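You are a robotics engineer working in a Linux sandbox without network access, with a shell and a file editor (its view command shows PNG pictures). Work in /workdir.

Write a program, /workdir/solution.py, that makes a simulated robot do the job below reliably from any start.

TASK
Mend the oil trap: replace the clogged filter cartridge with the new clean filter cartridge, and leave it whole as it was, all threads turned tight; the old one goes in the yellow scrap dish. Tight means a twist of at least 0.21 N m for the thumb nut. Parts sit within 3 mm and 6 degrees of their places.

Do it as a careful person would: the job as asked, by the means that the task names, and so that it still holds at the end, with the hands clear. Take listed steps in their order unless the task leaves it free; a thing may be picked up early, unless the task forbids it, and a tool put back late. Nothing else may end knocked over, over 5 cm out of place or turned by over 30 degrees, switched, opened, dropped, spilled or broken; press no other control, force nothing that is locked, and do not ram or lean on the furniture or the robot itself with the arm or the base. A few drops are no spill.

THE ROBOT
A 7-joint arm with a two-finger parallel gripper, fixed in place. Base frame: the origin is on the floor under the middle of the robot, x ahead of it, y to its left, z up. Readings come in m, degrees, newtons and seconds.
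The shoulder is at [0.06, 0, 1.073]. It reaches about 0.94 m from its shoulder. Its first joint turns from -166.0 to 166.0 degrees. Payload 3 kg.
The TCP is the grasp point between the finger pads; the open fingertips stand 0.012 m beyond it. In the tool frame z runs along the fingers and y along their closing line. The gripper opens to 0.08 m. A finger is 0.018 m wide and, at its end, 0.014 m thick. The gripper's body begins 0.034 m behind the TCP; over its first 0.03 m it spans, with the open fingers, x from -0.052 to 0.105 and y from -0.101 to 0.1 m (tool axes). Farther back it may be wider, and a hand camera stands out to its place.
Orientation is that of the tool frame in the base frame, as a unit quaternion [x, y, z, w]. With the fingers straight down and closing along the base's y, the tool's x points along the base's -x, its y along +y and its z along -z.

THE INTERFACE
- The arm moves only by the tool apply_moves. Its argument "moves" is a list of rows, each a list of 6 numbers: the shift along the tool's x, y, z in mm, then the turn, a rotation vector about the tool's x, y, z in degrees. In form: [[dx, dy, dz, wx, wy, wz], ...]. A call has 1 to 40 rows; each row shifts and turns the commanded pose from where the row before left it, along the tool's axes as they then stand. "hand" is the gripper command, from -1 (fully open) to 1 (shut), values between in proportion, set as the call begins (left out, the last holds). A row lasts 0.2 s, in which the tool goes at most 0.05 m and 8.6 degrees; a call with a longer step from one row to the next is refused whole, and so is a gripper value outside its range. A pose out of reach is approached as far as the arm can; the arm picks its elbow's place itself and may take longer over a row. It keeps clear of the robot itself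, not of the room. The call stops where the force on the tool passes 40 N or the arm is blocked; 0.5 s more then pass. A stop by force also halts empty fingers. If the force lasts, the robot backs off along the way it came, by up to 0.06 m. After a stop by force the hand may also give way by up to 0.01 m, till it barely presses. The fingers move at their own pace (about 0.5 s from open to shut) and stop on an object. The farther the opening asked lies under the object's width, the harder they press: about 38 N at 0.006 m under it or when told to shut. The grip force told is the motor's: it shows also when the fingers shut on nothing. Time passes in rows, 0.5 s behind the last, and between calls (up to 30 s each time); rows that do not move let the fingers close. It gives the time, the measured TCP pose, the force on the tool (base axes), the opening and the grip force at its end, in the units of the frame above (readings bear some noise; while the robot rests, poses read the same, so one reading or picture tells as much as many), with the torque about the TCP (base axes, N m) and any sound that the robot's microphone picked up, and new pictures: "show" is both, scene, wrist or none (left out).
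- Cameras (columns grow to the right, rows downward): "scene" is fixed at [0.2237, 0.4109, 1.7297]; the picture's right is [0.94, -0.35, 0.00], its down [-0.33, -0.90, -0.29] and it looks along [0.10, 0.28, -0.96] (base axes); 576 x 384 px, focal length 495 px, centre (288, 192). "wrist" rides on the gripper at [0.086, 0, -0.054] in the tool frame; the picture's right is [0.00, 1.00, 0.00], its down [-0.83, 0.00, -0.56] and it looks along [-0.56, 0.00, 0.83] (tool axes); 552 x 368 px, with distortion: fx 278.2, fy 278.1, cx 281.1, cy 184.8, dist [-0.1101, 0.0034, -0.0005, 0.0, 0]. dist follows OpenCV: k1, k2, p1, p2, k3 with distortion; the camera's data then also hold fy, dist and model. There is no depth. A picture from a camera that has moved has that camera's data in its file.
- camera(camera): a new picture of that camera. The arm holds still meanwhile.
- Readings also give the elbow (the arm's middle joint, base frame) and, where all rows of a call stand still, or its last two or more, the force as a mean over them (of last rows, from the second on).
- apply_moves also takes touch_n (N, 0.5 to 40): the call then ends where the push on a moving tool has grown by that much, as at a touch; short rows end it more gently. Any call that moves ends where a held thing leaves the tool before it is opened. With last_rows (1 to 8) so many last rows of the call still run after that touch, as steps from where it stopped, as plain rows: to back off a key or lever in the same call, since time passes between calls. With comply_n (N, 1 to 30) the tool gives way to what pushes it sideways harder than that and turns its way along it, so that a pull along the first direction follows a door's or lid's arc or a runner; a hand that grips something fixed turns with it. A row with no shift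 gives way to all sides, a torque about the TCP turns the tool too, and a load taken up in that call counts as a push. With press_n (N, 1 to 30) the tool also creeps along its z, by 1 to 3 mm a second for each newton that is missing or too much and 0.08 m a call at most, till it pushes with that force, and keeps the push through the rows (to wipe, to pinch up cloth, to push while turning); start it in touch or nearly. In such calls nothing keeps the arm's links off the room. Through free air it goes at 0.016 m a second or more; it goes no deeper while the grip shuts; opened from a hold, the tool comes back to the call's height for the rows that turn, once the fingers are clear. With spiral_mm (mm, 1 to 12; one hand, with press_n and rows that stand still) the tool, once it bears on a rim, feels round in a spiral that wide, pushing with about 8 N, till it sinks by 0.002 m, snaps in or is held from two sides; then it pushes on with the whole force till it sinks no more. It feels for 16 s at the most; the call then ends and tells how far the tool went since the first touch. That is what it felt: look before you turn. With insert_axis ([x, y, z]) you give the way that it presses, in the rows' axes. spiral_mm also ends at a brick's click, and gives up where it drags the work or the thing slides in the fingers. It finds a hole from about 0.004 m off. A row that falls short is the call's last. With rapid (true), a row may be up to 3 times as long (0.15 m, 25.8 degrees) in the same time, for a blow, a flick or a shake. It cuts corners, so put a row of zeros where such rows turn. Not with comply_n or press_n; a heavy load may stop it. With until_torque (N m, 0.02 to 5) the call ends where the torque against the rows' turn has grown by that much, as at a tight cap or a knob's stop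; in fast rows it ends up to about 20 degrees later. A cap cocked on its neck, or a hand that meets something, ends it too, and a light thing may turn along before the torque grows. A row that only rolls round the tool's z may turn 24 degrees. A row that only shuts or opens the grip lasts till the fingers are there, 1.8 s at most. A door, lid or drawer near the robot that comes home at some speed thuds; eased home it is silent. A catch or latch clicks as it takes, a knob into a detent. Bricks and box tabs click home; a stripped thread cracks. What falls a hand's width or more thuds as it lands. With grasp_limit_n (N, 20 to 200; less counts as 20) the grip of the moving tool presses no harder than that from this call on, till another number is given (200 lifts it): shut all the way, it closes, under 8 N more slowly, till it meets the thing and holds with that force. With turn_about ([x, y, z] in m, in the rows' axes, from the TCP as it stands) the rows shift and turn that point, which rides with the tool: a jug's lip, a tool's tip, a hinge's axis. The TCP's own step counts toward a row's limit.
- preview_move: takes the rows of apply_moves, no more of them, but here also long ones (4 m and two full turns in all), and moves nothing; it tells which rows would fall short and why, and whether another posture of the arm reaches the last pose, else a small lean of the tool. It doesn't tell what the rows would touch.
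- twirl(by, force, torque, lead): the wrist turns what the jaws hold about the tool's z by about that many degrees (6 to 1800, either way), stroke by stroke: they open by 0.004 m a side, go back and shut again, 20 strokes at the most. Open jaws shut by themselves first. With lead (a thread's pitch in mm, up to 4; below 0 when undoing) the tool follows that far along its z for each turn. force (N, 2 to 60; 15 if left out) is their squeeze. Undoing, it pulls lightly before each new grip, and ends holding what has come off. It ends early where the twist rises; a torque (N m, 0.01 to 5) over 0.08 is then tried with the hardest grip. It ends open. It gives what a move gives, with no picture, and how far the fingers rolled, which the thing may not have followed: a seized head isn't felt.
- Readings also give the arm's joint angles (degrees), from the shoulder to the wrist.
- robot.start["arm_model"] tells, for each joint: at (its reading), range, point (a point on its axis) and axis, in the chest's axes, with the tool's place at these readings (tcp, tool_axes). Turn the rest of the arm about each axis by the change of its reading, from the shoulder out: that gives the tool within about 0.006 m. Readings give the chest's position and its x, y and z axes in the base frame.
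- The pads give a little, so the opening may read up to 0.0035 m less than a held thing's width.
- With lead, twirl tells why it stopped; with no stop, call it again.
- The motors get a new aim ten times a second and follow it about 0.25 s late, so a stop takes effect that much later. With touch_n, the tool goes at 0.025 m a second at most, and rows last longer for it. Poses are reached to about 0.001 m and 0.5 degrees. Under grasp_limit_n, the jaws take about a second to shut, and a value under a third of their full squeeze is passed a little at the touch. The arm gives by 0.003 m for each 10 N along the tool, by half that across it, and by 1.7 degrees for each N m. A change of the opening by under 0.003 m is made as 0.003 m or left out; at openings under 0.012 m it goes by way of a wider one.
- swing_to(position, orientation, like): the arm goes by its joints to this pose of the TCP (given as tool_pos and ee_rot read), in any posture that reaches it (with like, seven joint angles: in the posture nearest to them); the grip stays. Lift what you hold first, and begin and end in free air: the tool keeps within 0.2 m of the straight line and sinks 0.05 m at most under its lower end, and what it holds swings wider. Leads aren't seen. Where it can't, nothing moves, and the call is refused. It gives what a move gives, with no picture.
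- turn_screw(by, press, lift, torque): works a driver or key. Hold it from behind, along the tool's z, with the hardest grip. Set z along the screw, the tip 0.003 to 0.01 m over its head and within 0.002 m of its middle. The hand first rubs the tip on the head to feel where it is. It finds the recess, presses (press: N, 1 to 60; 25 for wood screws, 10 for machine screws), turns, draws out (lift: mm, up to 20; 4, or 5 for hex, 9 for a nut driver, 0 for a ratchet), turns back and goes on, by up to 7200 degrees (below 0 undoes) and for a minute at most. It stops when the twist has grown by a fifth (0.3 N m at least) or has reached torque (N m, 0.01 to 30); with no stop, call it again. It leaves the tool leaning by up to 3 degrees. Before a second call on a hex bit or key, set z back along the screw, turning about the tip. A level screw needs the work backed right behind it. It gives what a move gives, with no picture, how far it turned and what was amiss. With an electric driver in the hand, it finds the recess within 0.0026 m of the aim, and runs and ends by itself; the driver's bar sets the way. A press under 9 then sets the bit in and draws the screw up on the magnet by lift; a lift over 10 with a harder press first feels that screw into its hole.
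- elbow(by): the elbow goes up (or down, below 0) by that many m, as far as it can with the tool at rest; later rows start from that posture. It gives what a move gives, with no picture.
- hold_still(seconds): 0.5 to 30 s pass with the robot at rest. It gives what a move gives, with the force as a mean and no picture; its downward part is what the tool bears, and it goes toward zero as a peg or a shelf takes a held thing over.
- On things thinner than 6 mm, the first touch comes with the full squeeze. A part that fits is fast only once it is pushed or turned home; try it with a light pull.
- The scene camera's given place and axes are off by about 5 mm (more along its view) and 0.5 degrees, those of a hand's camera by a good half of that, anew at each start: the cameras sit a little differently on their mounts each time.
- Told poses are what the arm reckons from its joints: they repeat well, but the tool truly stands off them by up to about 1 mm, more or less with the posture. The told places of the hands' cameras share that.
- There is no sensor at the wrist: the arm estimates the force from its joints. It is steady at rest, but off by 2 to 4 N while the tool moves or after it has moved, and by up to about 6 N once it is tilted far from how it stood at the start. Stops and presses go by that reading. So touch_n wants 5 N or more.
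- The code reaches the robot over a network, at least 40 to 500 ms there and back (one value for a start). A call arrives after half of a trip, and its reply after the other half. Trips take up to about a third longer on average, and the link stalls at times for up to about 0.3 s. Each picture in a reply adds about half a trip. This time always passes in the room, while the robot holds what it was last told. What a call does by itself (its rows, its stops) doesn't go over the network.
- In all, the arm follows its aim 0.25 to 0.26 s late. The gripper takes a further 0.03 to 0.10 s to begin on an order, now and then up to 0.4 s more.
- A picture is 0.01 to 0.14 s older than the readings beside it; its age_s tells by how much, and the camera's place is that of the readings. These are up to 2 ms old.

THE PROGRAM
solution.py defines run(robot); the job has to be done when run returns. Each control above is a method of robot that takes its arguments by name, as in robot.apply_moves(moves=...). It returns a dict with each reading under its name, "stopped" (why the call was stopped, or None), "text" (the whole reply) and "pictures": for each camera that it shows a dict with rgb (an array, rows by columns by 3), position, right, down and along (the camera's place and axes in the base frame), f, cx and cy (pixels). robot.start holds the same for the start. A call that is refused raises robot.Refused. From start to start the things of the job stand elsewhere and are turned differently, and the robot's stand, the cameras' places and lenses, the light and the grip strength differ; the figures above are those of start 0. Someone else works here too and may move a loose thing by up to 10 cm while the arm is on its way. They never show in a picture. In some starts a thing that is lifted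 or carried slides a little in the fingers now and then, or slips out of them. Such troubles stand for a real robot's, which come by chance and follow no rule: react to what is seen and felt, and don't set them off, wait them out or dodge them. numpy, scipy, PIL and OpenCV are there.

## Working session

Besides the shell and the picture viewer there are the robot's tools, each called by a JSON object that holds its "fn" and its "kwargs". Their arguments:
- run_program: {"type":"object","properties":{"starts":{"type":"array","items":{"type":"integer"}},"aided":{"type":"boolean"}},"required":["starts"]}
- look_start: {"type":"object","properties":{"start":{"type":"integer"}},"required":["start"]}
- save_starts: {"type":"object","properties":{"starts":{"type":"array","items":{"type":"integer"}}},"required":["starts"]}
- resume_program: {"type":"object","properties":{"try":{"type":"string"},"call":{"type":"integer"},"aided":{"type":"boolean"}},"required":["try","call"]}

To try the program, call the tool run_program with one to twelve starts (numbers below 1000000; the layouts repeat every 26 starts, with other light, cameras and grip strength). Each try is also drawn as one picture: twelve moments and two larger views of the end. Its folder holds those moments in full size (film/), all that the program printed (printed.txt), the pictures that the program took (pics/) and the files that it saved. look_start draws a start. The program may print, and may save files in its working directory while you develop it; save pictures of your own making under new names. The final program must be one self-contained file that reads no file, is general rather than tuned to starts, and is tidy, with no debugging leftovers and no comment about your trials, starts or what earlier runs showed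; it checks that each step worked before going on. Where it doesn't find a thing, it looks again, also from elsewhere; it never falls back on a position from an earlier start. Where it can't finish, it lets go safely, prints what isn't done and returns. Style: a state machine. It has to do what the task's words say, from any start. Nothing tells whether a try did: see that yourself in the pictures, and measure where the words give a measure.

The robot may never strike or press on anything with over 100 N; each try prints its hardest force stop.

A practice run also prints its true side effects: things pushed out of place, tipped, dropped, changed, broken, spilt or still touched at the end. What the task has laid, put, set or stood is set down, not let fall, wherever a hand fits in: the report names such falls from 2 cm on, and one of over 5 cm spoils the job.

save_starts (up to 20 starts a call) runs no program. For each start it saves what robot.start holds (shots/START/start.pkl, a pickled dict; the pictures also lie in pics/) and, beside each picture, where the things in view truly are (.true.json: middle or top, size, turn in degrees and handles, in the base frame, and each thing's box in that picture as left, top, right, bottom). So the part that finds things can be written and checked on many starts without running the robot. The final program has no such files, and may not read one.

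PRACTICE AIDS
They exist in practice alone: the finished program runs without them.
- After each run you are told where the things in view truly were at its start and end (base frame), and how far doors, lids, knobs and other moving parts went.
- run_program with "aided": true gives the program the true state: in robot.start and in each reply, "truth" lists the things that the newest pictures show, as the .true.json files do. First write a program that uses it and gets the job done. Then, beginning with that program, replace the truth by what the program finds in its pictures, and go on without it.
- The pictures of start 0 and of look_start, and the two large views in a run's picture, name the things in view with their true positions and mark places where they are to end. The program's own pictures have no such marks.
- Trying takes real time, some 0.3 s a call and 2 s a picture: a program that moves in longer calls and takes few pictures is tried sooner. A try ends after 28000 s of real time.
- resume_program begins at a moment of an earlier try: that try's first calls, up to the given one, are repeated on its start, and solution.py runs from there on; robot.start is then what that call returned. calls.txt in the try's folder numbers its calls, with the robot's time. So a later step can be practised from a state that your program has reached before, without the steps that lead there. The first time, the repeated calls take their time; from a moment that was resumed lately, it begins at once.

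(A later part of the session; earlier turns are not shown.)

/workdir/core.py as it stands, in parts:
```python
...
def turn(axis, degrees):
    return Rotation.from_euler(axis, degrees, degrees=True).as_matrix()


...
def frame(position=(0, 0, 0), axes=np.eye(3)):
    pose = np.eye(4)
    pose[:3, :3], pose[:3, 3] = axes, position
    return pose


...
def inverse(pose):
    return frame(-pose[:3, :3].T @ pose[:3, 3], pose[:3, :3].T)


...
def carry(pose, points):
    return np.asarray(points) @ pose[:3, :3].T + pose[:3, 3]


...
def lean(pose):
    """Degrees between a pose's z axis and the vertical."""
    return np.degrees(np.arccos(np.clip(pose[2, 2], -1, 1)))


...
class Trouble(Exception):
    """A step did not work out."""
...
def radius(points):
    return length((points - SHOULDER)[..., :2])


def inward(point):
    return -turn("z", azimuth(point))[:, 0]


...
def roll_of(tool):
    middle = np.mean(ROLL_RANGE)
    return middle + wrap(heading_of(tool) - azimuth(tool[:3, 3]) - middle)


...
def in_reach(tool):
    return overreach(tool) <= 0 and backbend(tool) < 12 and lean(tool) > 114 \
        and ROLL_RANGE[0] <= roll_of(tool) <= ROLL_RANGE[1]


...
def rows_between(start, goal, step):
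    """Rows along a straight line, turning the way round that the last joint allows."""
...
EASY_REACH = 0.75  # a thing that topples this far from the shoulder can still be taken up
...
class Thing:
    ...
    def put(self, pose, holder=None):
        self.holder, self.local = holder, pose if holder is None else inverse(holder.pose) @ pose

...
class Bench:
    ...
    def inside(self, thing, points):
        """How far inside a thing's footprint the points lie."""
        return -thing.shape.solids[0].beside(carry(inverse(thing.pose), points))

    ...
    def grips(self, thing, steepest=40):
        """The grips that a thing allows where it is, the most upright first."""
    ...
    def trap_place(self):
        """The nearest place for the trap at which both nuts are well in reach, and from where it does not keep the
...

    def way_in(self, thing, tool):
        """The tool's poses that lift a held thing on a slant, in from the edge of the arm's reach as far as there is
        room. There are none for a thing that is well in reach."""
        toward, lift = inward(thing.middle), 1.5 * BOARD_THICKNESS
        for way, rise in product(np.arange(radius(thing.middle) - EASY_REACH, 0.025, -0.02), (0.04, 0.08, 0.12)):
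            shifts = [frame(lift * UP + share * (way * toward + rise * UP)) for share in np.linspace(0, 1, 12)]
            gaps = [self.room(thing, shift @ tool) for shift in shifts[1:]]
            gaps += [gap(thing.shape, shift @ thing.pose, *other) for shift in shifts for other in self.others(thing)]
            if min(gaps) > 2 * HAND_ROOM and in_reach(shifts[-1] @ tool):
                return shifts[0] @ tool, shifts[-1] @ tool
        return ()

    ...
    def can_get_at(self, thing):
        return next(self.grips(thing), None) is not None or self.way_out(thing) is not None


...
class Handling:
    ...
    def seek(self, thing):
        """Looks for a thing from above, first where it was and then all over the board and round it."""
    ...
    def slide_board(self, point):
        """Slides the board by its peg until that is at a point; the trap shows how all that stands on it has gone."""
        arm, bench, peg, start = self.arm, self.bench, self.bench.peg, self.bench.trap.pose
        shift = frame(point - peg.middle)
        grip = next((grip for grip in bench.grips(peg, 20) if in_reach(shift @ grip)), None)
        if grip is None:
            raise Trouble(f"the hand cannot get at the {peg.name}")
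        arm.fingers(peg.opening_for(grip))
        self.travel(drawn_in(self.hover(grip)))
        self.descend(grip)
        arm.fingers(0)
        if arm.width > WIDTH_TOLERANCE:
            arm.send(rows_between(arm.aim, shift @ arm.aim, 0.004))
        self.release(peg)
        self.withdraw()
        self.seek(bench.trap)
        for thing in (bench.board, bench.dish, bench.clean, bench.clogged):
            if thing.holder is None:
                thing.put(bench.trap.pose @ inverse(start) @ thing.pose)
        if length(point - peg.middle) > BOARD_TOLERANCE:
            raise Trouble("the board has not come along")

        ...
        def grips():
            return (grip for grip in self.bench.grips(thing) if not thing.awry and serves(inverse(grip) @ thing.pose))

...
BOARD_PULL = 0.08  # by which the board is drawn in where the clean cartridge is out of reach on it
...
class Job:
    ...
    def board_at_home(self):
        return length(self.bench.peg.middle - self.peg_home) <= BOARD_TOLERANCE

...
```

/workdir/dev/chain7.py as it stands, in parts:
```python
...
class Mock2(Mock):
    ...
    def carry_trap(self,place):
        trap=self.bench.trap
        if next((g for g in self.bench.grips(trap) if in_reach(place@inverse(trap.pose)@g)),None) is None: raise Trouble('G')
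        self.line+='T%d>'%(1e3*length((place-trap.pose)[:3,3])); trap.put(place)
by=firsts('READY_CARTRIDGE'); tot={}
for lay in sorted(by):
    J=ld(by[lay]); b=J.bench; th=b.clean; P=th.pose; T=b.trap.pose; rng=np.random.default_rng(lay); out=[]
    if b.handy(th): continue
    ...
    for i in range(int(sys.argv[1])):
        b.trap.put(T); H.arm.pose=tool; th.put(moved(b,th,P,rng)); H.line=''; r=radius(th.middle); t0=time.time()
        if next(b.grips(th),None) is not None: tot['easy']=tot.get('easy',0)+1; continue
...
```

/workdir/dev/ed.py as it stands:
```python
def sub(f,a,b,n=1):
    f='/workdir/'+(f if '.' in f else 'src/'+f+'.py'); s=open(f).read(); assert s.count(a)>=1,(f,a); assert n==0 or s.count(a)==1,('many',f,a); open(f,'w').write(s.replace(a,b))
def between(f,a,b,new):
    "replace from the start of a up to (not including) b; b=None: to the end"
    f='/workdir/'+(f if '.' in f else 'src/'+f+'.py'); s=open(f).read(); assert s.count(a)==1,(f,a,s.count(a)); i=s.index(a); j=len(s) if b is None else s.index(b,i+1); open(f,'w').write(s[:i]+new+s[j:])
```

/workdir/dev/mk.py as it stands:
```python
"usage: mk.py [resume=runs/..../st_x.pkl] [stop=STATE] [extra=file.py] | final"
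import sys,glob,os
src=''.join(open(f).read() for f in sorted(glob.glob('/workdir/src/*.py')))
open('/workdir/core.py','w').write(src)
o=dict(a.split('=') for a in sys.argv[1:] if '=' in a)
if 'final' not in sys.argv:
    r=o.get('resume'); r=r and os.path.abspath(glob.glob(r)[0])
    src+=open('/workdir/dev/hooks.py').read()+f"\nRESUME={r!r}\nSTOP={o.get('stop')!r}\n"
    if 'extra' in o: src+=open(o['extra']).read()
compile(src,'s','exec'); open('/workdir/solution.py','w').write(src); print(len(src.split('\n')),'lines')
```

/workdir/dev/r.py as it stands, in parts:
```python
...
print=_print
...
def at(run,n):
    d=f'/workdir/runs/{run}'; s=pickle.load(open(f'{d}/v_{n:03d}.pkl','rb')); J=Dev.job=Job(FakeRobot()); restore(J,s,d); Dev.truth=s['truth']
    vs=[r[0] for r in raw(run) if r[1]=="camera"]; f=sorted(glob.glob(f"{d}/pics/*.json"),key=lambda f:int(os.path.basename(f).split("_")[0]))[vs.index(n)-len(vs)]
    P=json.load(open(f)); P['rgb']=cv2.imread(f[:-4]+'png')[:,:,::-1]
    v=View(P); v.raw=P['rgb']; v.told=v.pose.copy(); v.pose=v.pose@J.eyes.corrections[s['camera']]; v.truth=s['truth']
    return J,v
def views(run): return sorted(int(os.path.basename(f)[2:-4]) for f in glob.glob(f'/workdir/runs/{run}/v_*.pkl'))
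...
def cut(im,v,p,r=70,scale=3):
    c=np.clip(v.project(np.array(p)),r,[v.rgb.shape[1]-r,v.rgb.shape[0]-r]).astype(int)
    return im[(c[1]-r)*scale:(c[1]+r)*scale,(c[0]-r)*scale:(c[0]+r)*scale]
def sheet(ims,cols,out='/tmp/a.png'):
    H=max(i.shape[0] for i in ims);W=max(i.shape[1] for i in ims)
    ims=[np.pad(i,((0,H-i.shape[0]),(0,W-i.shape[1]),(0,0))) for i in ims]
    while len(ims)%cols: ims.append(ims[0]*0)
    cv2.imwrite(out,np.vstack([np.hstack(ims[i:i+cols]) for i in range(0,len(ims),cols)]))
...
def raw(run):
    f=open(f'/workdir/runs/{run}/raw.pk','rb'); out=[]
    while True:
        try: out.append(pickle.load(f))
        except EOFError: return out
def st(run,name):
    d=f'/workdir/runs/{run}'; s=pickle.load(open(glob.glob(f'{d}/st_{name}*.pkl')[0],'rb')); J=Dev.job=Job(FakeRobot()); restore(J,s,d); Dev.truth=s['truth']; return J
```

View /workdir/runs/090_start539/film.png

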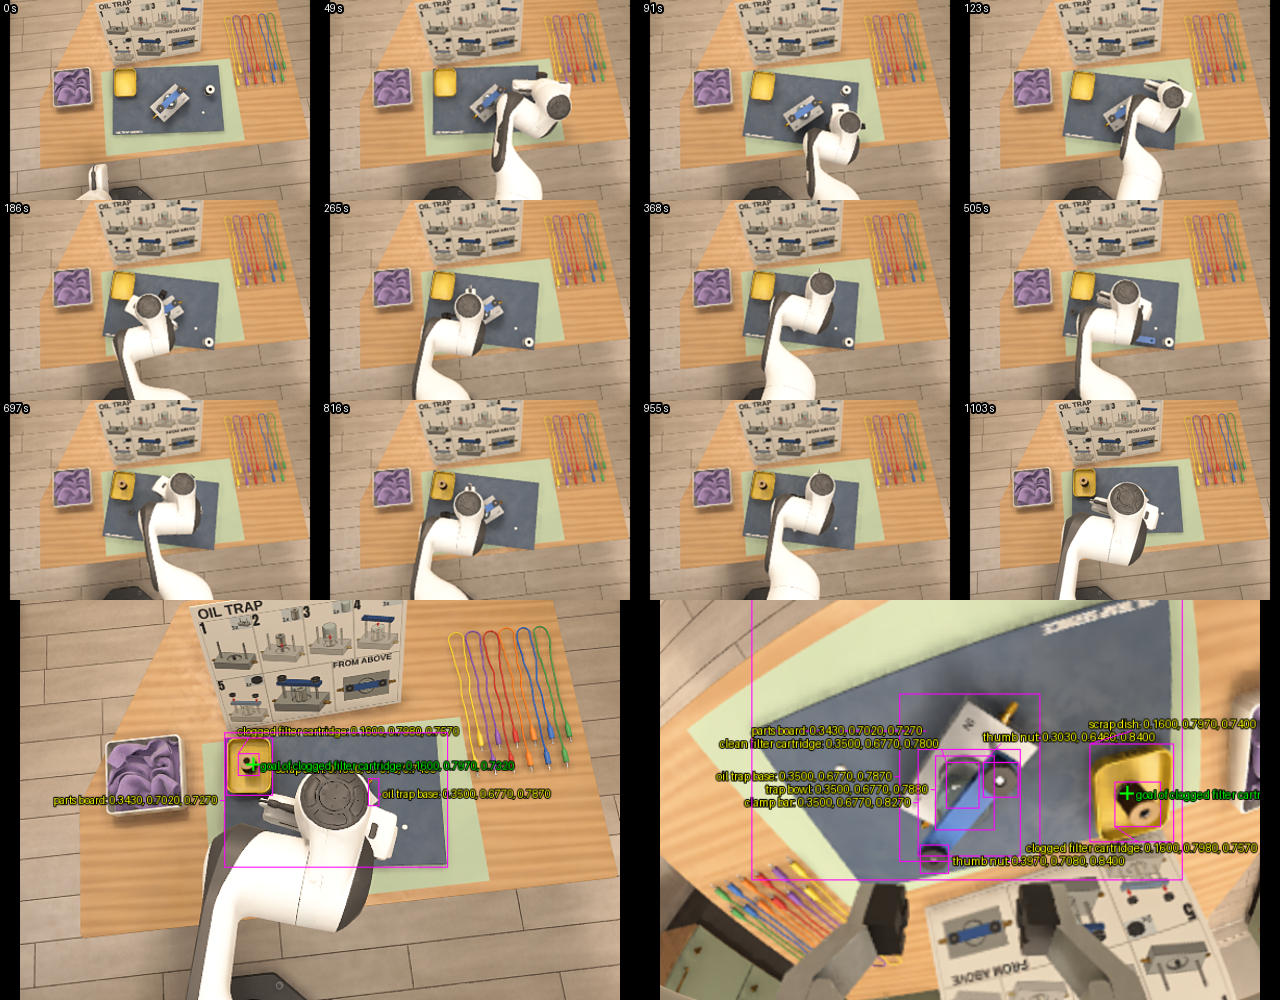

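```bash
cd /workdir; W=230 dev/lg 090_start539 22 50 all; echo ...; W=230 dev/lg 090_start539 436 460 all
```

```text
[22 0] ===== READY_CARTRIDGE
[23 70] !! TRUE clean cartridge at rest [ 0.8 -11.2 0. 0. ] [0.538, 0.791, 0.753] 0 -5.0
[23 70] . apply 7 [ 54. 57.2 -22.5 5.7 29.8 21.3] {} -> [463.9 678.2 890.7] F [1.6, -0.8, -0.2] w 0.052
[24 70] spot clean cartridge 1.19 [0.23, 1.19] err [-1.4 -0.1 -0. ]
[25 72] . apply 1 [0. 0. 0. 0. 0. 0.] {'hand': 0.05, gl: 200} -> [463.8 678.4 890.4] F [2.0, -0.8, 0.4] w 0.0381
[26 76] . apply 15 [ 56.1 -9.5 10.3 0.1 0.1 -116.5] {} -> [500.5 622.3 879.9] F [1.2, 1.4, -0.6] w 0.0381
[27 78] . apply 1 [ 0.2 0.5 -0. -0.1 -0.1 0. ] {} -> [500.7 621.1 880. ] F [0.6, 1.3, -0.5] w 0.0381
[28 84] . apply 29 [ -0.1 0.1 138.5 -0.1 -0.1 -0.1] {'touch_n': 11} -> [500.7 621.1 742.3] F [0.7, 0.4, 0.5] w 0.0381
[29 86] . apply 1 [0. 0. 0. 0. 0. 0.] {'hand': 1.0, gl: 200} -> [500.9 622. 742.9] F [1.2, 2.8, -0.3] w 0.0114
[30 91] !! TRUE scrap dish at rest [-10.4 -15.8 -0. 0. ] None None -13.0
[30 91] !! TRUE oil trap at rest [-31.6 -45. 0.5 0. ] [0.321, 0.635, 0.787] 0 28.0
[30 91] !! TRUE clean cartridge at rest [-15.6 -74.9 0. 0. ] [0.521, 0.716, 0.753] 0 -14.0
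[30 91] !! TRUE clogged cartridge at rest [-31.6 -45. 0. 0. ] [0.321, 0.635, 0.78] 0 28.0
[30 91] !! TRUE bowl at rest [-31.6 -45. 0. 0. ] [0.321, 0.635, 0.788] 0 28.0
[30 91] !! TRUE clamp bar at rest [-31.6 -45. 0. 0. ] [0.321, 0.635, 0.827] 0 28.0
[30 91] !! TRUE first nut at rest [-36.8 -37.3 -0.5 0. ] [0.271, 0.609, 0.84] 0 28.0
[30 91] !! TRUE second nut at rest [-26.3 -52.6 -0.5 0. ] [0.371, 0.661, 0.84] 0 28.0
[30 91] . apply 21 [-41. 68.7 -0.2 0. 0. 0. ] {} -> [456.6 556.2 743. ] F [8.1, 4.6, -0.4] w 0.0112
[31 93] . apply 1 [0. 0. 0. 0. 0. 0.] {'hand': 0.05, gl: 200} -> [456.6 556.1 742.9] F [0.8, -0.7, -0.9] w 0.0382
[32 100] . apply 29 [ 0.3 -0.3 -137.2 0. 0. 0. ] {'touch_n': 22} -> [453.8 555.6 879.9] F [1.1, -1.9, -2.0] w 0.0382
[33 103] . apply 14 [ -96.9 76.4 -130.2 -0.2 0. 108.9] {} -> [ 315.6 597.2 1010.2] F [0.4, -0.9, -0.8] w 0.0382
[34 103] spot oil trap 0.94 [0.0, 0.23, 0.94] err [-1.1 0.6 -0.5] dyaw -0.4
[34 103] seek oil trap err [-1.1 0.6 -0.5] dyaw -0.4
[35 110] . apply 5 [-107.9 -118.2 -0. 0.1 -0. 9.3] {} -> [ 470.9 639.9 1010.2] F [-0.3, -1.0, 0.0] w 0.0382
[36 110] spot clean cartridge 1.29 [1.29] err [-1.4 0.4 0. ]
[36 110] seek clean cartridge err [-1.4 0.4 0. ]
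[37 112] . apply 1 [0. 0. 0. 0. 0. 0.] {'hand': -0.3, gl: 200} -> [ 470.6 639.7 1009.7] F [0.0, -0.8, 0.5] w 0.0524
[38 114] . apply 5 [-72. -2.7 138.3 -0.9 -20.2 -4.9] {} -> [519.6 716. 882.5] F [1.1, 1.1, -0.9] w 0.0524
[39 114] spot clean cartridge 1.22 [1.22] err [-1. 0.5 0. ]
[40 116] . apply 1 [-0.4 -0.2 0.1 -0. -0.1 -0.1] {} -> [519.7 716. 882.5] F [1.0, 0.8, -0.6] w 0.0524
[41 122] . apply 24 [ 38.5 -0.1 106.7 0. -0.1 -0. ] {'touch_n': 11} -> [519.2 716.1 769.2] F [-0.4, -0.3, 0.1] w 0.0524
[43 125] . apply 1 [0. 0. 0. 0. 0. 0.] {'hand': 1.0, gl: 25} -> [519.4 716.1 769.4] F [-0.5, -1.2, 1.5] w 0.0367
[43 125] clasp clean cartridge w 0.0367 err [-0.8 1.8 0. ] tool-err [-1.1 1.5 0.4] local [12.4 -0.1 39.6]
[44 128] . apply 8 [ 51.1 9. -158.9 -0. 0. 0. ] {} -> [463.7 629.4 900.9] F [0.5, -1.0, -1.0] w 0.0367
[45 133] . apply 8 [ 95.1 -99.7 -43.6 3. -0. 8.6] {} -> [494.9 488.5 908.3] F [-0.4, -0.9, 0.1] w 0.0367
[46 133] see_held clean cartridge None [1.19, 1.28, 1.28] err [ 0.2 1.8 -0.1] tilt 0.5/0 tool-err [-1.4 0.9 0.6] local [12.4 -0.5 39.6]
[47 135] . apply 1 [-0.2 0.5 0.1 0.1 0.3 0. ] {} -> [494.8 489. 908.2] F [0.9, -1.6, -0.4] w 0.0367
[48 143] . apply 36 [ 50.1 -0.3 139.4 -0.1 -0. 0. ] {'touch_n': 7} -> [496.4 490.6 769.5] F [0.3, -0.8, -0.1] w 0.0367 ["stopped in row 35: the force on the tool changed by as much as was asked; the commanded pose now lies on the 
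[48 143] lower clean cartridge above 0.1 err [0.7 0.7 0.1] tilt 0.2/0 tool-err [-0.9 -0.2 0.3] local [12.4 -0.5 39.6]
[49 144] . apply 1 [0. 0. 0. 0. 0. 0.] {'hand': -0.3, gl: 200} -> [496.3 490.7 769.5] F [0.2, -0.6, -0.7] w 0.0519
[50 147] . apply 7 [ -37.9 0.2 -106.3 0. 0. 0. ] {} -> [496. 489.9 882.1] F [-0.3, -1.6, 1.2] w 0.0519
...
[436 1045] . twirl 0 {'by': 180, 'lead': 1.25, 'torque': 0.5, 'force': 25} -> [371.1 660.4 847.4] F [-0.2, -0.3, -1.2] w 0.0433 ['fingers rolled: 180.0', 'strokes: 2']
[437 1047] . apply 8 [ 0.1 -0. -32.7 0. 0. -0. ] {'touch_n': 22} -> [371.5 660.3 880.6] F [-0.6, -0.6, -0.6] w 0.0433
[438 1049] . apply 2 [0. 0. 0. 0. 0. 0.] {'hand': 0.0, gl: 200} -> [371.4 660.3 880.5] F [-0.6, -0.7, -0.7] w 0.0405
[438 1049] ===== PUT_TRAP_BACK
[438 1049] ===== PUT_BOARD_BACK
[439 1050] . apply 1 [0. 0. 0. 0. 0. 0.] {'hand': 0.05, gl: 200} -> [371.4 660.3 880.5] F [-0.9, -0.4, -0.5] w 0.0374
[440 1054] . apply 15 [ 104.4 -47.1 0.5 0.1 -0.2 -116.1] {} -> [455.4 553.5 880.7] F [0.4, 0.4, -0.6] w 0.0374
[441 1055] . apply 1 [ 0.6 -0.2 -0. -0. 0.1 -0. ] {} -> [456.8 553.3 880.5] F [-0.7, -0.6, -1.2] w 0.0374
[442 1062] . apply 29 [ 0. -0.1 138.9 -0. 0.1 -0.2] {'touch_n': 11} -> [456.9 553. 740.3] F [-1.3, -2.0, 1.0] w 0.0374
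[443 1064] . apply 1 [0. 0. 0. 0. 0. 0.] {'hand': 1.0, gl: 200} -> [457.1 553.7 741. ] F [0.1, 0.7, 1.8] w 0.0116
[444 1069] !! TRUE scrap dish at rest [ 9.2 13.7 -0. -0. ] None None -5.0
[444 1069] !! TRUE oil trap at rest [29.2 41.6 0.5 -0. ] [0.35, 0.677, 0.787] 0 34.0
[444 1069] !! TRUE clean cartridge at rest [29.2 41.6 -0. -0. ] [0.35, 0.677, 0.78] 0 -46.0
[444 1069] !! TRUE clogged cartridge at rest [ 9. 14. -0. -0.] [0.16, 0.798, 0.757] 0 51.0
[444 1069] !! TRUE bowl at rest [29.2 41.6 -0. -0. ] [0.35, 0.677, 0.788] 0 -17.0
[444 1069] !! TRUE clamp bar at rest [29.2 41.6 -0. -0. ] [0.35, 0.677, 0.827] 0 33.0
[444 1069] !! TRUE first nut at rest [32.2 35.8 -0.7 -0. ] [0.303, 0.646, 0.84] 0 -136.0
[444 1069] !! TRUE second nut at rest [26.1 47.5 -0.7 -0. ] [0.397, 0.708, 0.84] 0 -74.0
[444 1069] . apply 21 [ 27. -76.2 0. -0. 0. 0. ] {} -> [497.6 618.3 740.7] F [-8.6, -7.0, 2.9] w 0.0116
[445 1071] . apply 1 [0. 0. 0. 0. 0. 0.] {'hand': 0.05, gl: 200} -> [497.6 618.2 740.7] F [0.0, -1.2, 0.2] w 0.0384
[446 1078] . apply 29 [ -1.3 1. -139.7 0. 0. 0. ] {'touch_n': 22} -> [500.8 620.4 880.4] F [0.4, 0.5, -1.5] w 0.0384
[447 1081] . apply 13 [ -45.6 191.7 -128.7 0.6 -0.1 98.8] {} -> [ 288. 552.6 1007.8] F [1.3, 0.0, -0.5] w 0.0384
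[448 1082] . apply 1 [ 1. 1.1 -2.2 -0.4 0.3 -0.5] {} -> [ 286.1 552.6 1010.8] F [0.5, -0.4, -0.4] w 0.0384
[449 1082] spot oil trap 1.04 [0.11, 0.31, 1.04] err [-1.5 -1. -0.5] dyaw -0.5
[449 1082] seek oil trap err [-1.5 -1. -0.5] dyaw -0.5
[449 1082] ===== INSPECT
[450 1089] !! TRUE scrap dish at rest [-2.1 -5.7 0. -0. ] None None -5.0
[450 1089] !! TRUE clogged cartridge at rest [-2.3 -5.4 0. -0. ] [0.16, 0.798, 0.757] 0 51.0
[450 1089] !! TRUE second nut at rest [ 1.8 1.1 -0.7 0. ] [0.397, 0.708, 0.84] 0 -74.0
[450 1089] . apply 7 [-117.8 173.8 0.6 0.1 0.1 -14.9] {} -> [ 150.2 713. 1010.4] F [-0.4, 1.4, -0.9] w 0.0384
[451 1089] spot scrap dish 0.00 [0.58, 0.0, 0.0] err [ 2.1 5.7 -0. ] tilt 0.0/None dyaw -1.6
[452 1094] . apply 14 [ 21.2 -80.5 0.2 0.1 -0.2 -109.9] {} -> [ 234.7 759.8 1010.2] F [0.0, -0.2, -1.0] w 0.0384
[453 1094] spot scrap dish 0.93 [0.93] err [ 0.1 4.5 -0. ] tilt 0.0/None dyaw 0.5
[453 1094] seek scrap dish err [ 0.1 4.5 -0. ] tilt 0.0/None dyaw 0.5
[454 1099] . apply 14 [-32.2 75.4 -0. -0.2 0. 110.2] {} -> [ 150.6 714.3 1010.2] F [0.6, 0.2, -0.6] w 0.0384
[455 1099] spot clogged cartridge 1.17 [1.17] err [-0.4 -0.6 -0. ]
[455 1099] seek clogged cartridge err [-0.4 -0.6 -0. ]
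[456 1102] . apply 6 [ 77.9 -186.3 -0. 0. 0. 15.6] {} -> [ 313.1 593.4 1010.6] F [-0.8, -0.3, 0.7] w 0.0384
[457 1102] spot oil trap 1.01 [1.01] err [-1.3 -0.9 -0.5] dyaw -0.4
[457 1102] seek oil trap err [-1.3 -0.9 -0.5] dyaw -0.4
[458 1102] see_seated clamp bar True [0.79] err [-1.3 -0.9 0. ] dyaw 0.6
[458 1102] see_seated first nut True [1.0] err [-0.9 -0.8 0.7] yaw -136.0
[458 1102] see_seated second nut True [1.06] err [-1.6 -0.9 0.7] yaw -74.0
[458 1102] PRINT The oil trap is mended, and the clogged cartridge is in the scrap dish.
[458 1102] PRINT calls 458 sim 1102s real 1315s cpu 42s
```

```bash
cd /workdir && python3 - <<'E'
import sys; sys.path.insert(0,'dev')
from ed import *
sub('h_hand','''        arm, bench, peg, start = self.arm, self.bench, self.bench.peg, self.bench.trap.pose
        shift = frame(point - peg.middle)
        grip = next((grip for grip in bench.grips(peg, 20) if in_reach(shift @ grip)), None)
        if grip is None:
''','''        arm, bench, peg = self.arm, self.bench, self.bench.peg
        self.seek(bench.trap)
        start, grip = bench.trap.pose, bench.peg_grip(point)
        if grip is None:
''')
sub('h_hand','rows_between(arm.aim, shift @ arm.aim, 0.004)','rows_between(arm.aim, frame(point - peg.middle) @ arm.aim, 0.004)')
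sub('f_bench','''    def way_in(self, thing, tool):''','''    def peg_grip(self, point):
        """A grip with which the hand can take the board's peg to a point; None if there is none."""
        return next((grip for grip in self.grips(self.peg, 20) if in_reach(frame(point - self.peg.middle) @ grip)), None)

    def way_in(self, thing, tool):''')
sub('j_job','''            elif self.board_at_home() and bench.inside(bench.board, clean.middle) > 0 \\
                    and radius(clean.middle) > EASY_REACH:
                handling.slide_board(self.peg_home + BOARD_PULL * inward(self.peg_home))
                handling.seek(clean)
            else:
                handling.carry_trap(bench.trap_place())
        raise Trouble("the clean cartridge does not come to stand")
''','''            else:
                self.open_way_to(clean)
        raise Trouble("the clean cartridge does not come to stand")

    def open_way_to(self, thing):
        """Draws the board in if the thing is far out on it, and else takes the trap out of the hand's way."""
        bench, point = self.bench, self.peg_home + BOARD_PULL * inward(self.peg_home)
        far_out = radius(thing.middle) > EASY_REACH and bench.inside(bench.board, thing.middle) > 0
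        if far_out and self.board_at_home() and bench.peg_grip(point) is not None:
            self.handling.slide_board(point)
        else:
            self.handling.carry_trap(bench.trap_place())
        self.handling.seek(thing)
''')
p='/workdir/dev/chain7.py'; s=open(p).read()
s=s.replace("by=firsts","""    def slide_board(self,point):
        b=self.bench; p=b.peg.middle; M=frame(point,turn('z',-9))@frame(-p); self.line+='B>'
        for t in (b.board,b.dish,b.clean,b.trap): t.put(M@t.pose)
by=firsts""").replace("T=b.trap.pose;","T=b.trap.pose; B=b.board.pose; D=b.dish.pose;").replace("b.trap.put(T);","b.trap.put(T); b.board.put(B); b.dish.put(D);").replace("for lay in sorted(by):","for lay in (list(map(int,sys.argv[2:])) or sorted(by)):")
open(p,'w').write(s)
E
(timeout 560 python3 dev/chain7.py 14 0 2 4 18 > /tmp/c1.txt 2>&1 &) ; timeout 560 python3 dev/chain7.py 14 7 11 19 22; sleep 5; cat /tmp/c1.txt
```

```text
7 ['916:B>0>ok(2s)', '876:T14>0>ok(4s)', '829:T14>0>ok(27s)', '884:no place(23s)', '894:no place(25s)', '914:B>0>ok(2s)']
11 ['911:B>0>ok(2s)', '885:B>0>ok(2s)', '883:B>0>ok(2s)', '888:B>0>ok(2s)', '889:B>0>ok(2s)']
19 ['848:T22>0>ok(6s)', '890:B>0>ok(2s)', '851:B>ok(0s)']
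22 ['927:B>0>ok(2s)', '901:B>0>ok(2s)', '933:B>0>ok(2s)', '885:B>0>ok(2s)', '930:B>0>ok(2s)', '852:T22>0>ok(7s)', '868:B>0>ok(3s)', '811:B>d>ok(12s)', '869:B>0>ok(3s)']
{'easy': 33, 'ok': 21, 'no place': 2}
0 ['885:no place(9s)', '870:no place(9s)', '869:no place(9s)', '854:no place(16s)']
2 ['902:B>0>ok(2s)', '949:B>0>ok(2s)', '903:B>0>ok(2s)', '939:B>0>ok(2s)', '926:B>0>ok(3s)', '905:B>0>ok(2s)']
4 ['860:T80>0>ok(3s)', '884:B>0>T22>ok(4s)', '894:B>0>T22>ok(4s)', '899:B>0>T22>ok(4s)']
18 []
{'easy': 42, 'no place': 4, 'ok': 10}
```

```bash
cd /workdir && ls runs/084_start531/st_* runs/063_start368/st_* | head -40; cat > /tmp/t.py <<'E'
import sys; sys.path.insert(0,"/workdir/dev")
from r import *
for run in ('084_start531','063_start368'):
  for f in sorted(glob.glob(f'/workdir/runs/{run}/st_*READY*'))[1:3]:
    J=st(run,os.path.basename(f)[3:-4]); b=J.bench; g=b.peg_grip(J.peg_home+.08*inward(J.peg_home))
    print(f[-45:],'clean r %.3f'%radius(b.clean.middle),carry(inverse(b.board.pose),b.clean.middle),lean(b.clean.pose),'peg r %.3f'%radius(b.peg.middle),None if g is None else ('lean %d roll %d'%(lean(g),roll_of(g))),b.can_get_at(b.clean))
E
python3 /tmp/t.py; python3 dev/mk.py resume=runs/089_start542/st_021_READY_CARTRIDGE.pkl stop=UNDO_NUTS
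```

```text
runs/063_start368/st_000_SURVEY.pkl
runs/063_start368/st_002_CALIBRATE.pkl
runs/063_start368/st_011_READY_CARTRIDGE.pkl
runs/063_start368/st_019_RECOVER.pkl
runs/063_start368/st_028_READY_CARTRIDGE.pkl
runs/063_start368/st_028_RECOVER.pkl
runs/063_start368/st_029_READY_CARTRIDGE.pkl
runs/063_start368/st_029_RECOVER.pkl
runs/063_start368/st_030_READY_CARTRIDGE.pkl
runs/063_start368/st_030_RECOVER.pkl
runs/063_start368/st_031_GIVE_UP.pkl
runs/063_start368/st_031_READY_CARTRIDGE.pkl
runs/084_start531/st_000_SURVEY.pkl
runs/084_start531/st_002_CALIBRATE.pkl
runs/084_start531/st_011_READY_CARTRIDGE.pkl
runs/084_start531/st_021_RECOVER.pkl
runs/084_start531/st_036_READY_CARTRIDGE.pkl
runs/084_start531/st_036_RECOVER.pkl
runs/084_start531/st_037_READY_CARTRIDGE.pkl
runs/084_start531/st_037_RECOVER.pkl
runs/084_start531/st_038_READY_CARTRIDGE.pkl
runs/084_start531/st_038_RECOVER.pkl
runs/084_start531/st_039_READY_CARTRIDGE.pkl
runs/084_start531/st_039_RECOVER.pkl
runs/084_start531/st_040_READY_CARTRIDGE.pkl
runs/084_start531/st_040_RECOVER.pkl
runs/084_start531/st_041_READY_CARTRIDGE.pkl
runs/084_start531/st_041_RECOVER.pkl
runs/084_start531/st_042_GIVE_UP.pkl
runs/084_start531/st_042_READY_CARTRIDGE.pkl
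/runs/084_start531/st_036_READY_CARTRIDGE.pkl clean r 0.890 [0.23 0.02 0.02] 90.0 peg r 0.776 lean 180 roll 136 False
/runs/084_start531/st_037_READY_CARTRIDGE.pkl clean r 0.890 [0.23 0.02 0.02] 90.0 peg r 0.776 lean 180 roll 136 False
/runs/063_start368/st_028_READY_CARTRIDGE.pkl clean r 0.891 [ 0.37 -0.06  0.01] 90.00000000000001 peg r 0.760 lean 179 roll 121 False
/runs/063_start368/st_029_READY_CARTRIDGE.pkl clean r 0.891 [ 0.37 -0.06  0.01] 90.00000000000001 peg r 0.760 lean 179 roll 121 False
2534 lines
```

{"fn": "resume_program", "kwargs": {"try": "089_start542", "call": 21, "aided": true}}

```text
start 542: the program ran to its end; ended at 117 s after 30 calls; force stops 0; side effects: none; picture: runs/091_start542/film.png
truly, at the start (base frame, m): oil trap base middle [0.42, 0.642, 0.787], turned -5.0 degrees; clean filter cartridge middle [0.612, 0.68, 0.753], turned -132.0 degrees; trap bowl middle [0.42, 0.642, 0.788], turned -5.0 degrees; clamp bar middle [0.419, 0.642, 0.827], turned -5.0 degrees; thumb nut middle [0.364, 0.647, 0.84], turned -5.0 degrees; thumb nut middle [0.475, 0.636, 0.84], turned -5.0 degrees; clogged filter cartridge middle [0.42, 0.642, 0.78], turned -5.0 degrees; yellow scrap dish top [0.332, 0.759, 0.732], turned -90.0 degrees
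truly, at the end (base frame, m): oil trap base middle [0.409, 0.622, 0.787], turned -13.0 degrees; clean filter cartridge middle [0.544, 0.548, 0.753], turned -130.0 degrees; trap bowl middle [0.409, 0.622, 0.788], turned -13.0 degrees; clamp bar middle [0.409, 0.622, 0.827], turned -13.0 degrees; thumb nut middle [0.355, 0.635, 0.84], turned -13.0 degrees; thumb nut middle [0.464, 0.609, 0.84], turned -13.0 degrees; clogged filter cartridge middle [0.409, 0.622, 0.78], turned -13.0 degrees; yellow scrap dish top [0.332, 0.759, 0.732], turned -90.0 degrees; parts board middle [0.434, 0.671, 0.727], turned 0.0 degrees; yellow toner plug middle [0.734, 0.692, 0.726], turned -180.0 degrees; purple toner plug middle [0.777, 0.692, 0.726], turned -180.0 degrees; yellow toner plug middle [0.755, 0.752, 0.726], turned -180.0 degrees; scrap dish middle [0.332, 0.759, 0.74], turned -90.0 degrees; red toner plug middle [0.819, 0.692, 0.726], turned -180.0 degrees; purple toner plug middle [0.798, 0.752, 0.726], turned -180.0 degrees; orange toner plug middle [0.862, 0.692, 0.726], turned -180.0 degrees
calls 51 sim 117s real 75s cpu 13s
```

```bash
cd /workdir; python3 dev/mk.py resume=runs/084_start531/st_036_READY_CARTRIDGE.pkl stop=UNDO_NUTS
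```

```text
2534 lines
```

{"fn": "resume_program", "kwargs": {"try": "084_start531", "call": 36, "aided": true}}

```text
start 531: the program ran to its end; ended at 237 s after 40 calls; force stops 0; side effects: none; picture: runs/092_start531/film.png
truly, at the start (base frame, m): oil trap base middle [0.457, 0.556, 0.787], turned -21.0 degrees; clean filter cartridge middle [0.708, 0.581, 0.753], turned -162.0 degrees; trap bowl middle [0.457, 0.556, 0.788], turned -21.0 degrees; clamp bar middle [0.457, 0.556, 0.827], turned -21.0 degrees; thumb nut middle [0.405, 0.576, 0.84], turned -21.0 degrees; thumb nut middle [0.509, 0.536, 0.84], turned -21.0 degrees; clogged filter cartridge middle [0.457, 0.556, 0.78], turned -21.0 degrees; yellow scrap dish top [0.27, 0.685, 0.732], turned 0.0 degrees
truly, at the end (base frame, m): oil trap base middle [0.411, 0.522, 0.787], turned -29.0 degrees; clean filter cartridge middle [0.613, 0.417, 0.753], turned 36.0 degrees; trap bowl middle [0.411, 0.522, 0.788], turned -29.0 degrees; clamp bar middle [0.411, 0.522, 0.827], turned -29.0 degrees; thumb nut middle [0.362, 0.549, 0.84], turned -29.0 degrees; thumb nut middle [0.46, 0.494, 0.84], turned -29.0 degrees; clogged filter cartridge middle [0.411, 0.522, 0.78], turned -29.0 degrees; yellow scrap dish top [0.246, 0.677, 0.732], turned -8.0 degrees; parts board middle [0.421, 0.57, 0.727], turned -8.0 degrees; yellow toner plug middle [0.784, 0.642, 0.726], turned -180.0 degrees; purple toner plug middle [0.827, 0.642, 0.726], turned -180.0 degrees; red toner plug middle [0.869, 0.642, 0.726], turned -180.0 degrees; yellow toner plug middle [0.806, 0.702, 0.726], turned 180.0 degrees; purple toner plug middle [0.848, 0.702, 0.726], turned 180.0 degrees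; orange toner plug middle [0.912, 0.642, 0.726], turned -180.0 degrees; red toner plug middle [0.89, 0.702, 0.726], turned 180.0 degrees
calls 76 sim 236s real 130s cpu 30s
```

```bash
cd /workdir && W=200 dev/lg 092_start531 36 80
```

```text
[36 0] ===== READY_CARTRIDGE
[37 107] !! TRUE scrap dish at rest [-4.2 0.3 0. 0. ] None None 0.0
[38 107] spot oil trap 0.89 [0.89] err [-0.4 -0.1 -0.5] dyaw -0.0
[38 107] seek oil trap err [-0.4 -0.1 -0.5] dyaw -0.0
[44 127] !! TRUE scrap dish at rest [-28.2 -7.7 0. 0. ] None None -8.0
[44 127] !! TRUE oil trap at rest [-45.6 -33.9 0.5 0. ] [0.411, 0.522, 0.787] 0 -29.0
[44 127] !! TRUE clean cartridge at rest [-36.2 -69.1 0.5 0. ] [0.659, 0.554, 0.747] 90 -177.0
[44 127] !! TRUE clogged cartridge at rest [-45.6 -33.9 -0. 0. ] [0.411, 0.522, 0.78] 0 -29.0
[44 127] !! TRUE bowl at rest [-45.6 -33.9 -0. 0. ] [0.411, 0.522, 0.788] 0 -29.0
[44 127] !! TRUE clamp bar at rest [-45.6 -33.9 -0. 0. ] [0.411, 0.522, 0.827] 0 -29.0
[44 127] !! TRUE first nut at rest [-42.4 -27. -0.5 0. ] [0.362, 0.549, 0.84] 0 -29.0
[44 127] !! TRUE second nut at rest [-48.9 -41.8 -0.5 0. ] [0.46, 0.494, 0.84] 0 -29.0
[49 141] spot oil trap 0.89 [0.03, 0.12, 0.89] err [-0.3 0.1 -0.5] dyaw -0.5
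[49 141] seek oil trap err [-0.3 0.1 -0.5] dyaw -0.5
[50 147] !! TRUE scrap dish at rest [-3.2 0.7 0. 0. ] None None -8.0
[50 147] !! TRUE clean cartridge at rest [2.5 0.4 0.5 0. ] [0.659, 0.554, 0.747] 90 -177.0
[55 157] spot_tumbled clean cartridge 0.96 [0.76, 0.97, 0.85] err [-0.3 0.7 -0.5] tilt 90.0/90 round [0.6565, 0.5536, 0.7465] 0.16
[61 183] spot_tumbled clean cartridge 1.04 [0.96, 1.13, 0.97] err [-0.2 0.3 -0.5] tilt 90.0/90 round [0.6587, 0.5547, 0.7465] 0.05
[61 183] seek clean cartridge err [-0.2 0.3 -0.5] tilt 90.0/90
[64 201] spot clean cartridge 1.09 [1.09] err [-0.5 1.3 -0.5] tilt 90.0/90
[68 212] clasp clean cartridge w 0.0367 err [ 0. 2. -0.5] tilt 90.0/90 tool-err [-1.5 -0.1 1.3] local [-29.6 0.2 17.8]
[70 224] !! TRUE clean cartridge in hand [ 1.7 -0.4 -0.7 179.8] [0.614, 0.42, 0.895] 180 36.0
[71 224] see_held clean cartridge None [0.86, 1.45, 1.45] err [-0.3 -0.1 -0.9] tilt 0.2/180 tool-err [-0.7 -0.3 0.6] local [-29. 0.2 17. ]
[73 233] lower clean cartridge above -0.6 err [ 0.4 0.5 -0.6] tilt 0.2/180 tool-err [-0.5 0.6 0.3] local [-29. 0.2 17. ]
[76 236] spot clean cartridge 1.58 [1.58] err [0.5 0.4 0. ] tilt 0.0/180
[76 236] let_go clean cartridge err [0.5 0.4 0. ] tilt 0.0/180
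[76 236] ===== BRING_TRAP_NEAR
[76 236] PRINT calls 76 sim 236s real 130s cpu 30s
```

View /workdir/runs/092_start531/film.png

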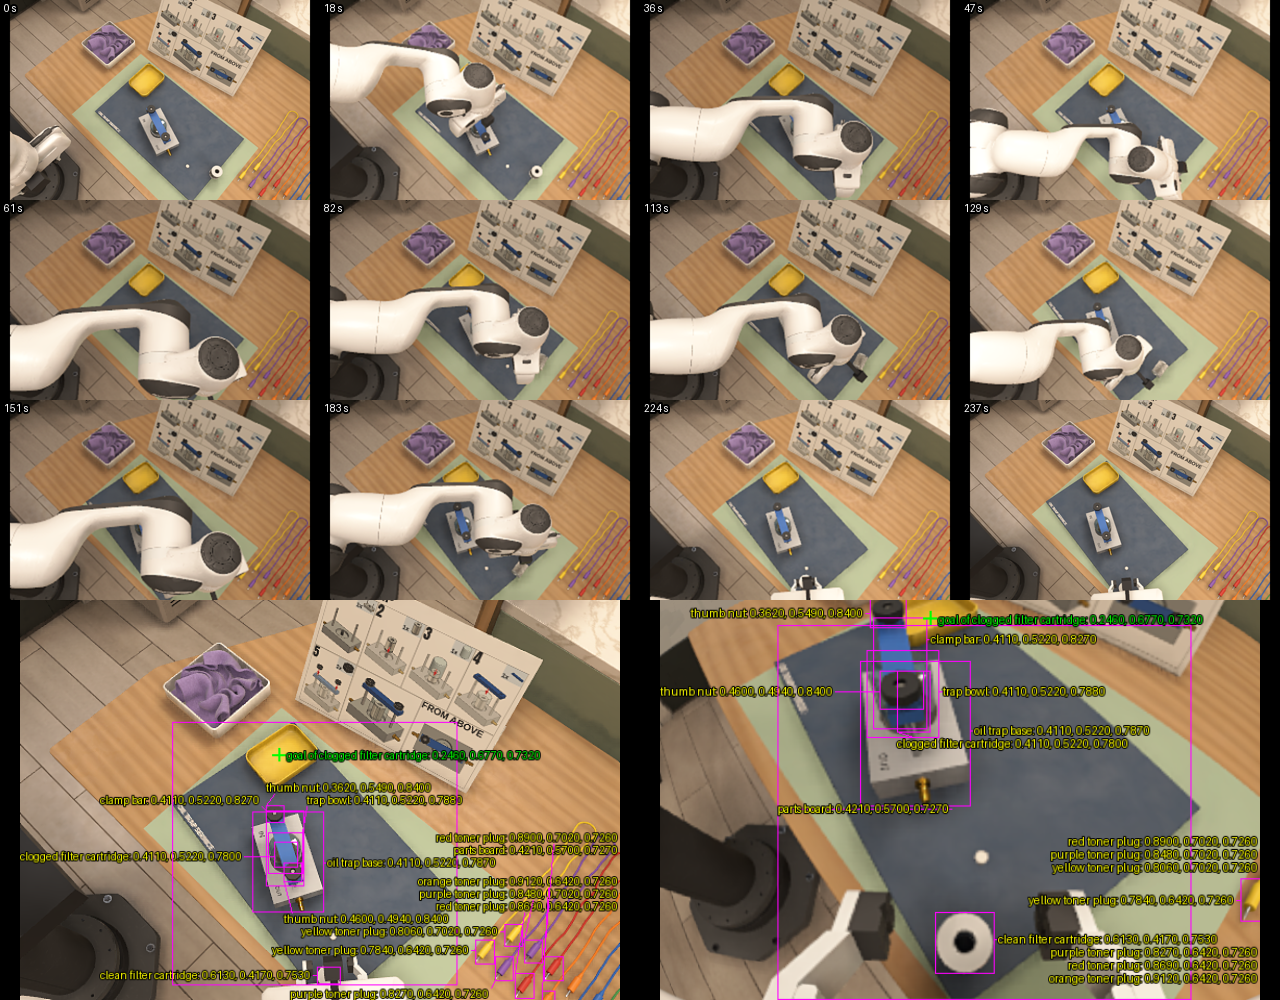

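```bash
cd /workdir; cat > /tmp/t.py <<'E'
import sys; sys.path.insert(0,"/workdir/dev")
from r import *
ims=[]
for run,ns in (('092_start531',(71,76)),('091_start542',views('091_start542')[-2:])):
    for n in ns:
        J,v=at(run,n); im=cv2.resize(v.raw[:,:,::-1].copy(),None,fx=3,fy=3,interpolation=cv2.INTER_CUBIC)
        ims.append(cut(im,v,J.bench.clean.middle,95))
sheet(ims,2)
E
python3 /tmp/t.py
```

```text
(no output)
```

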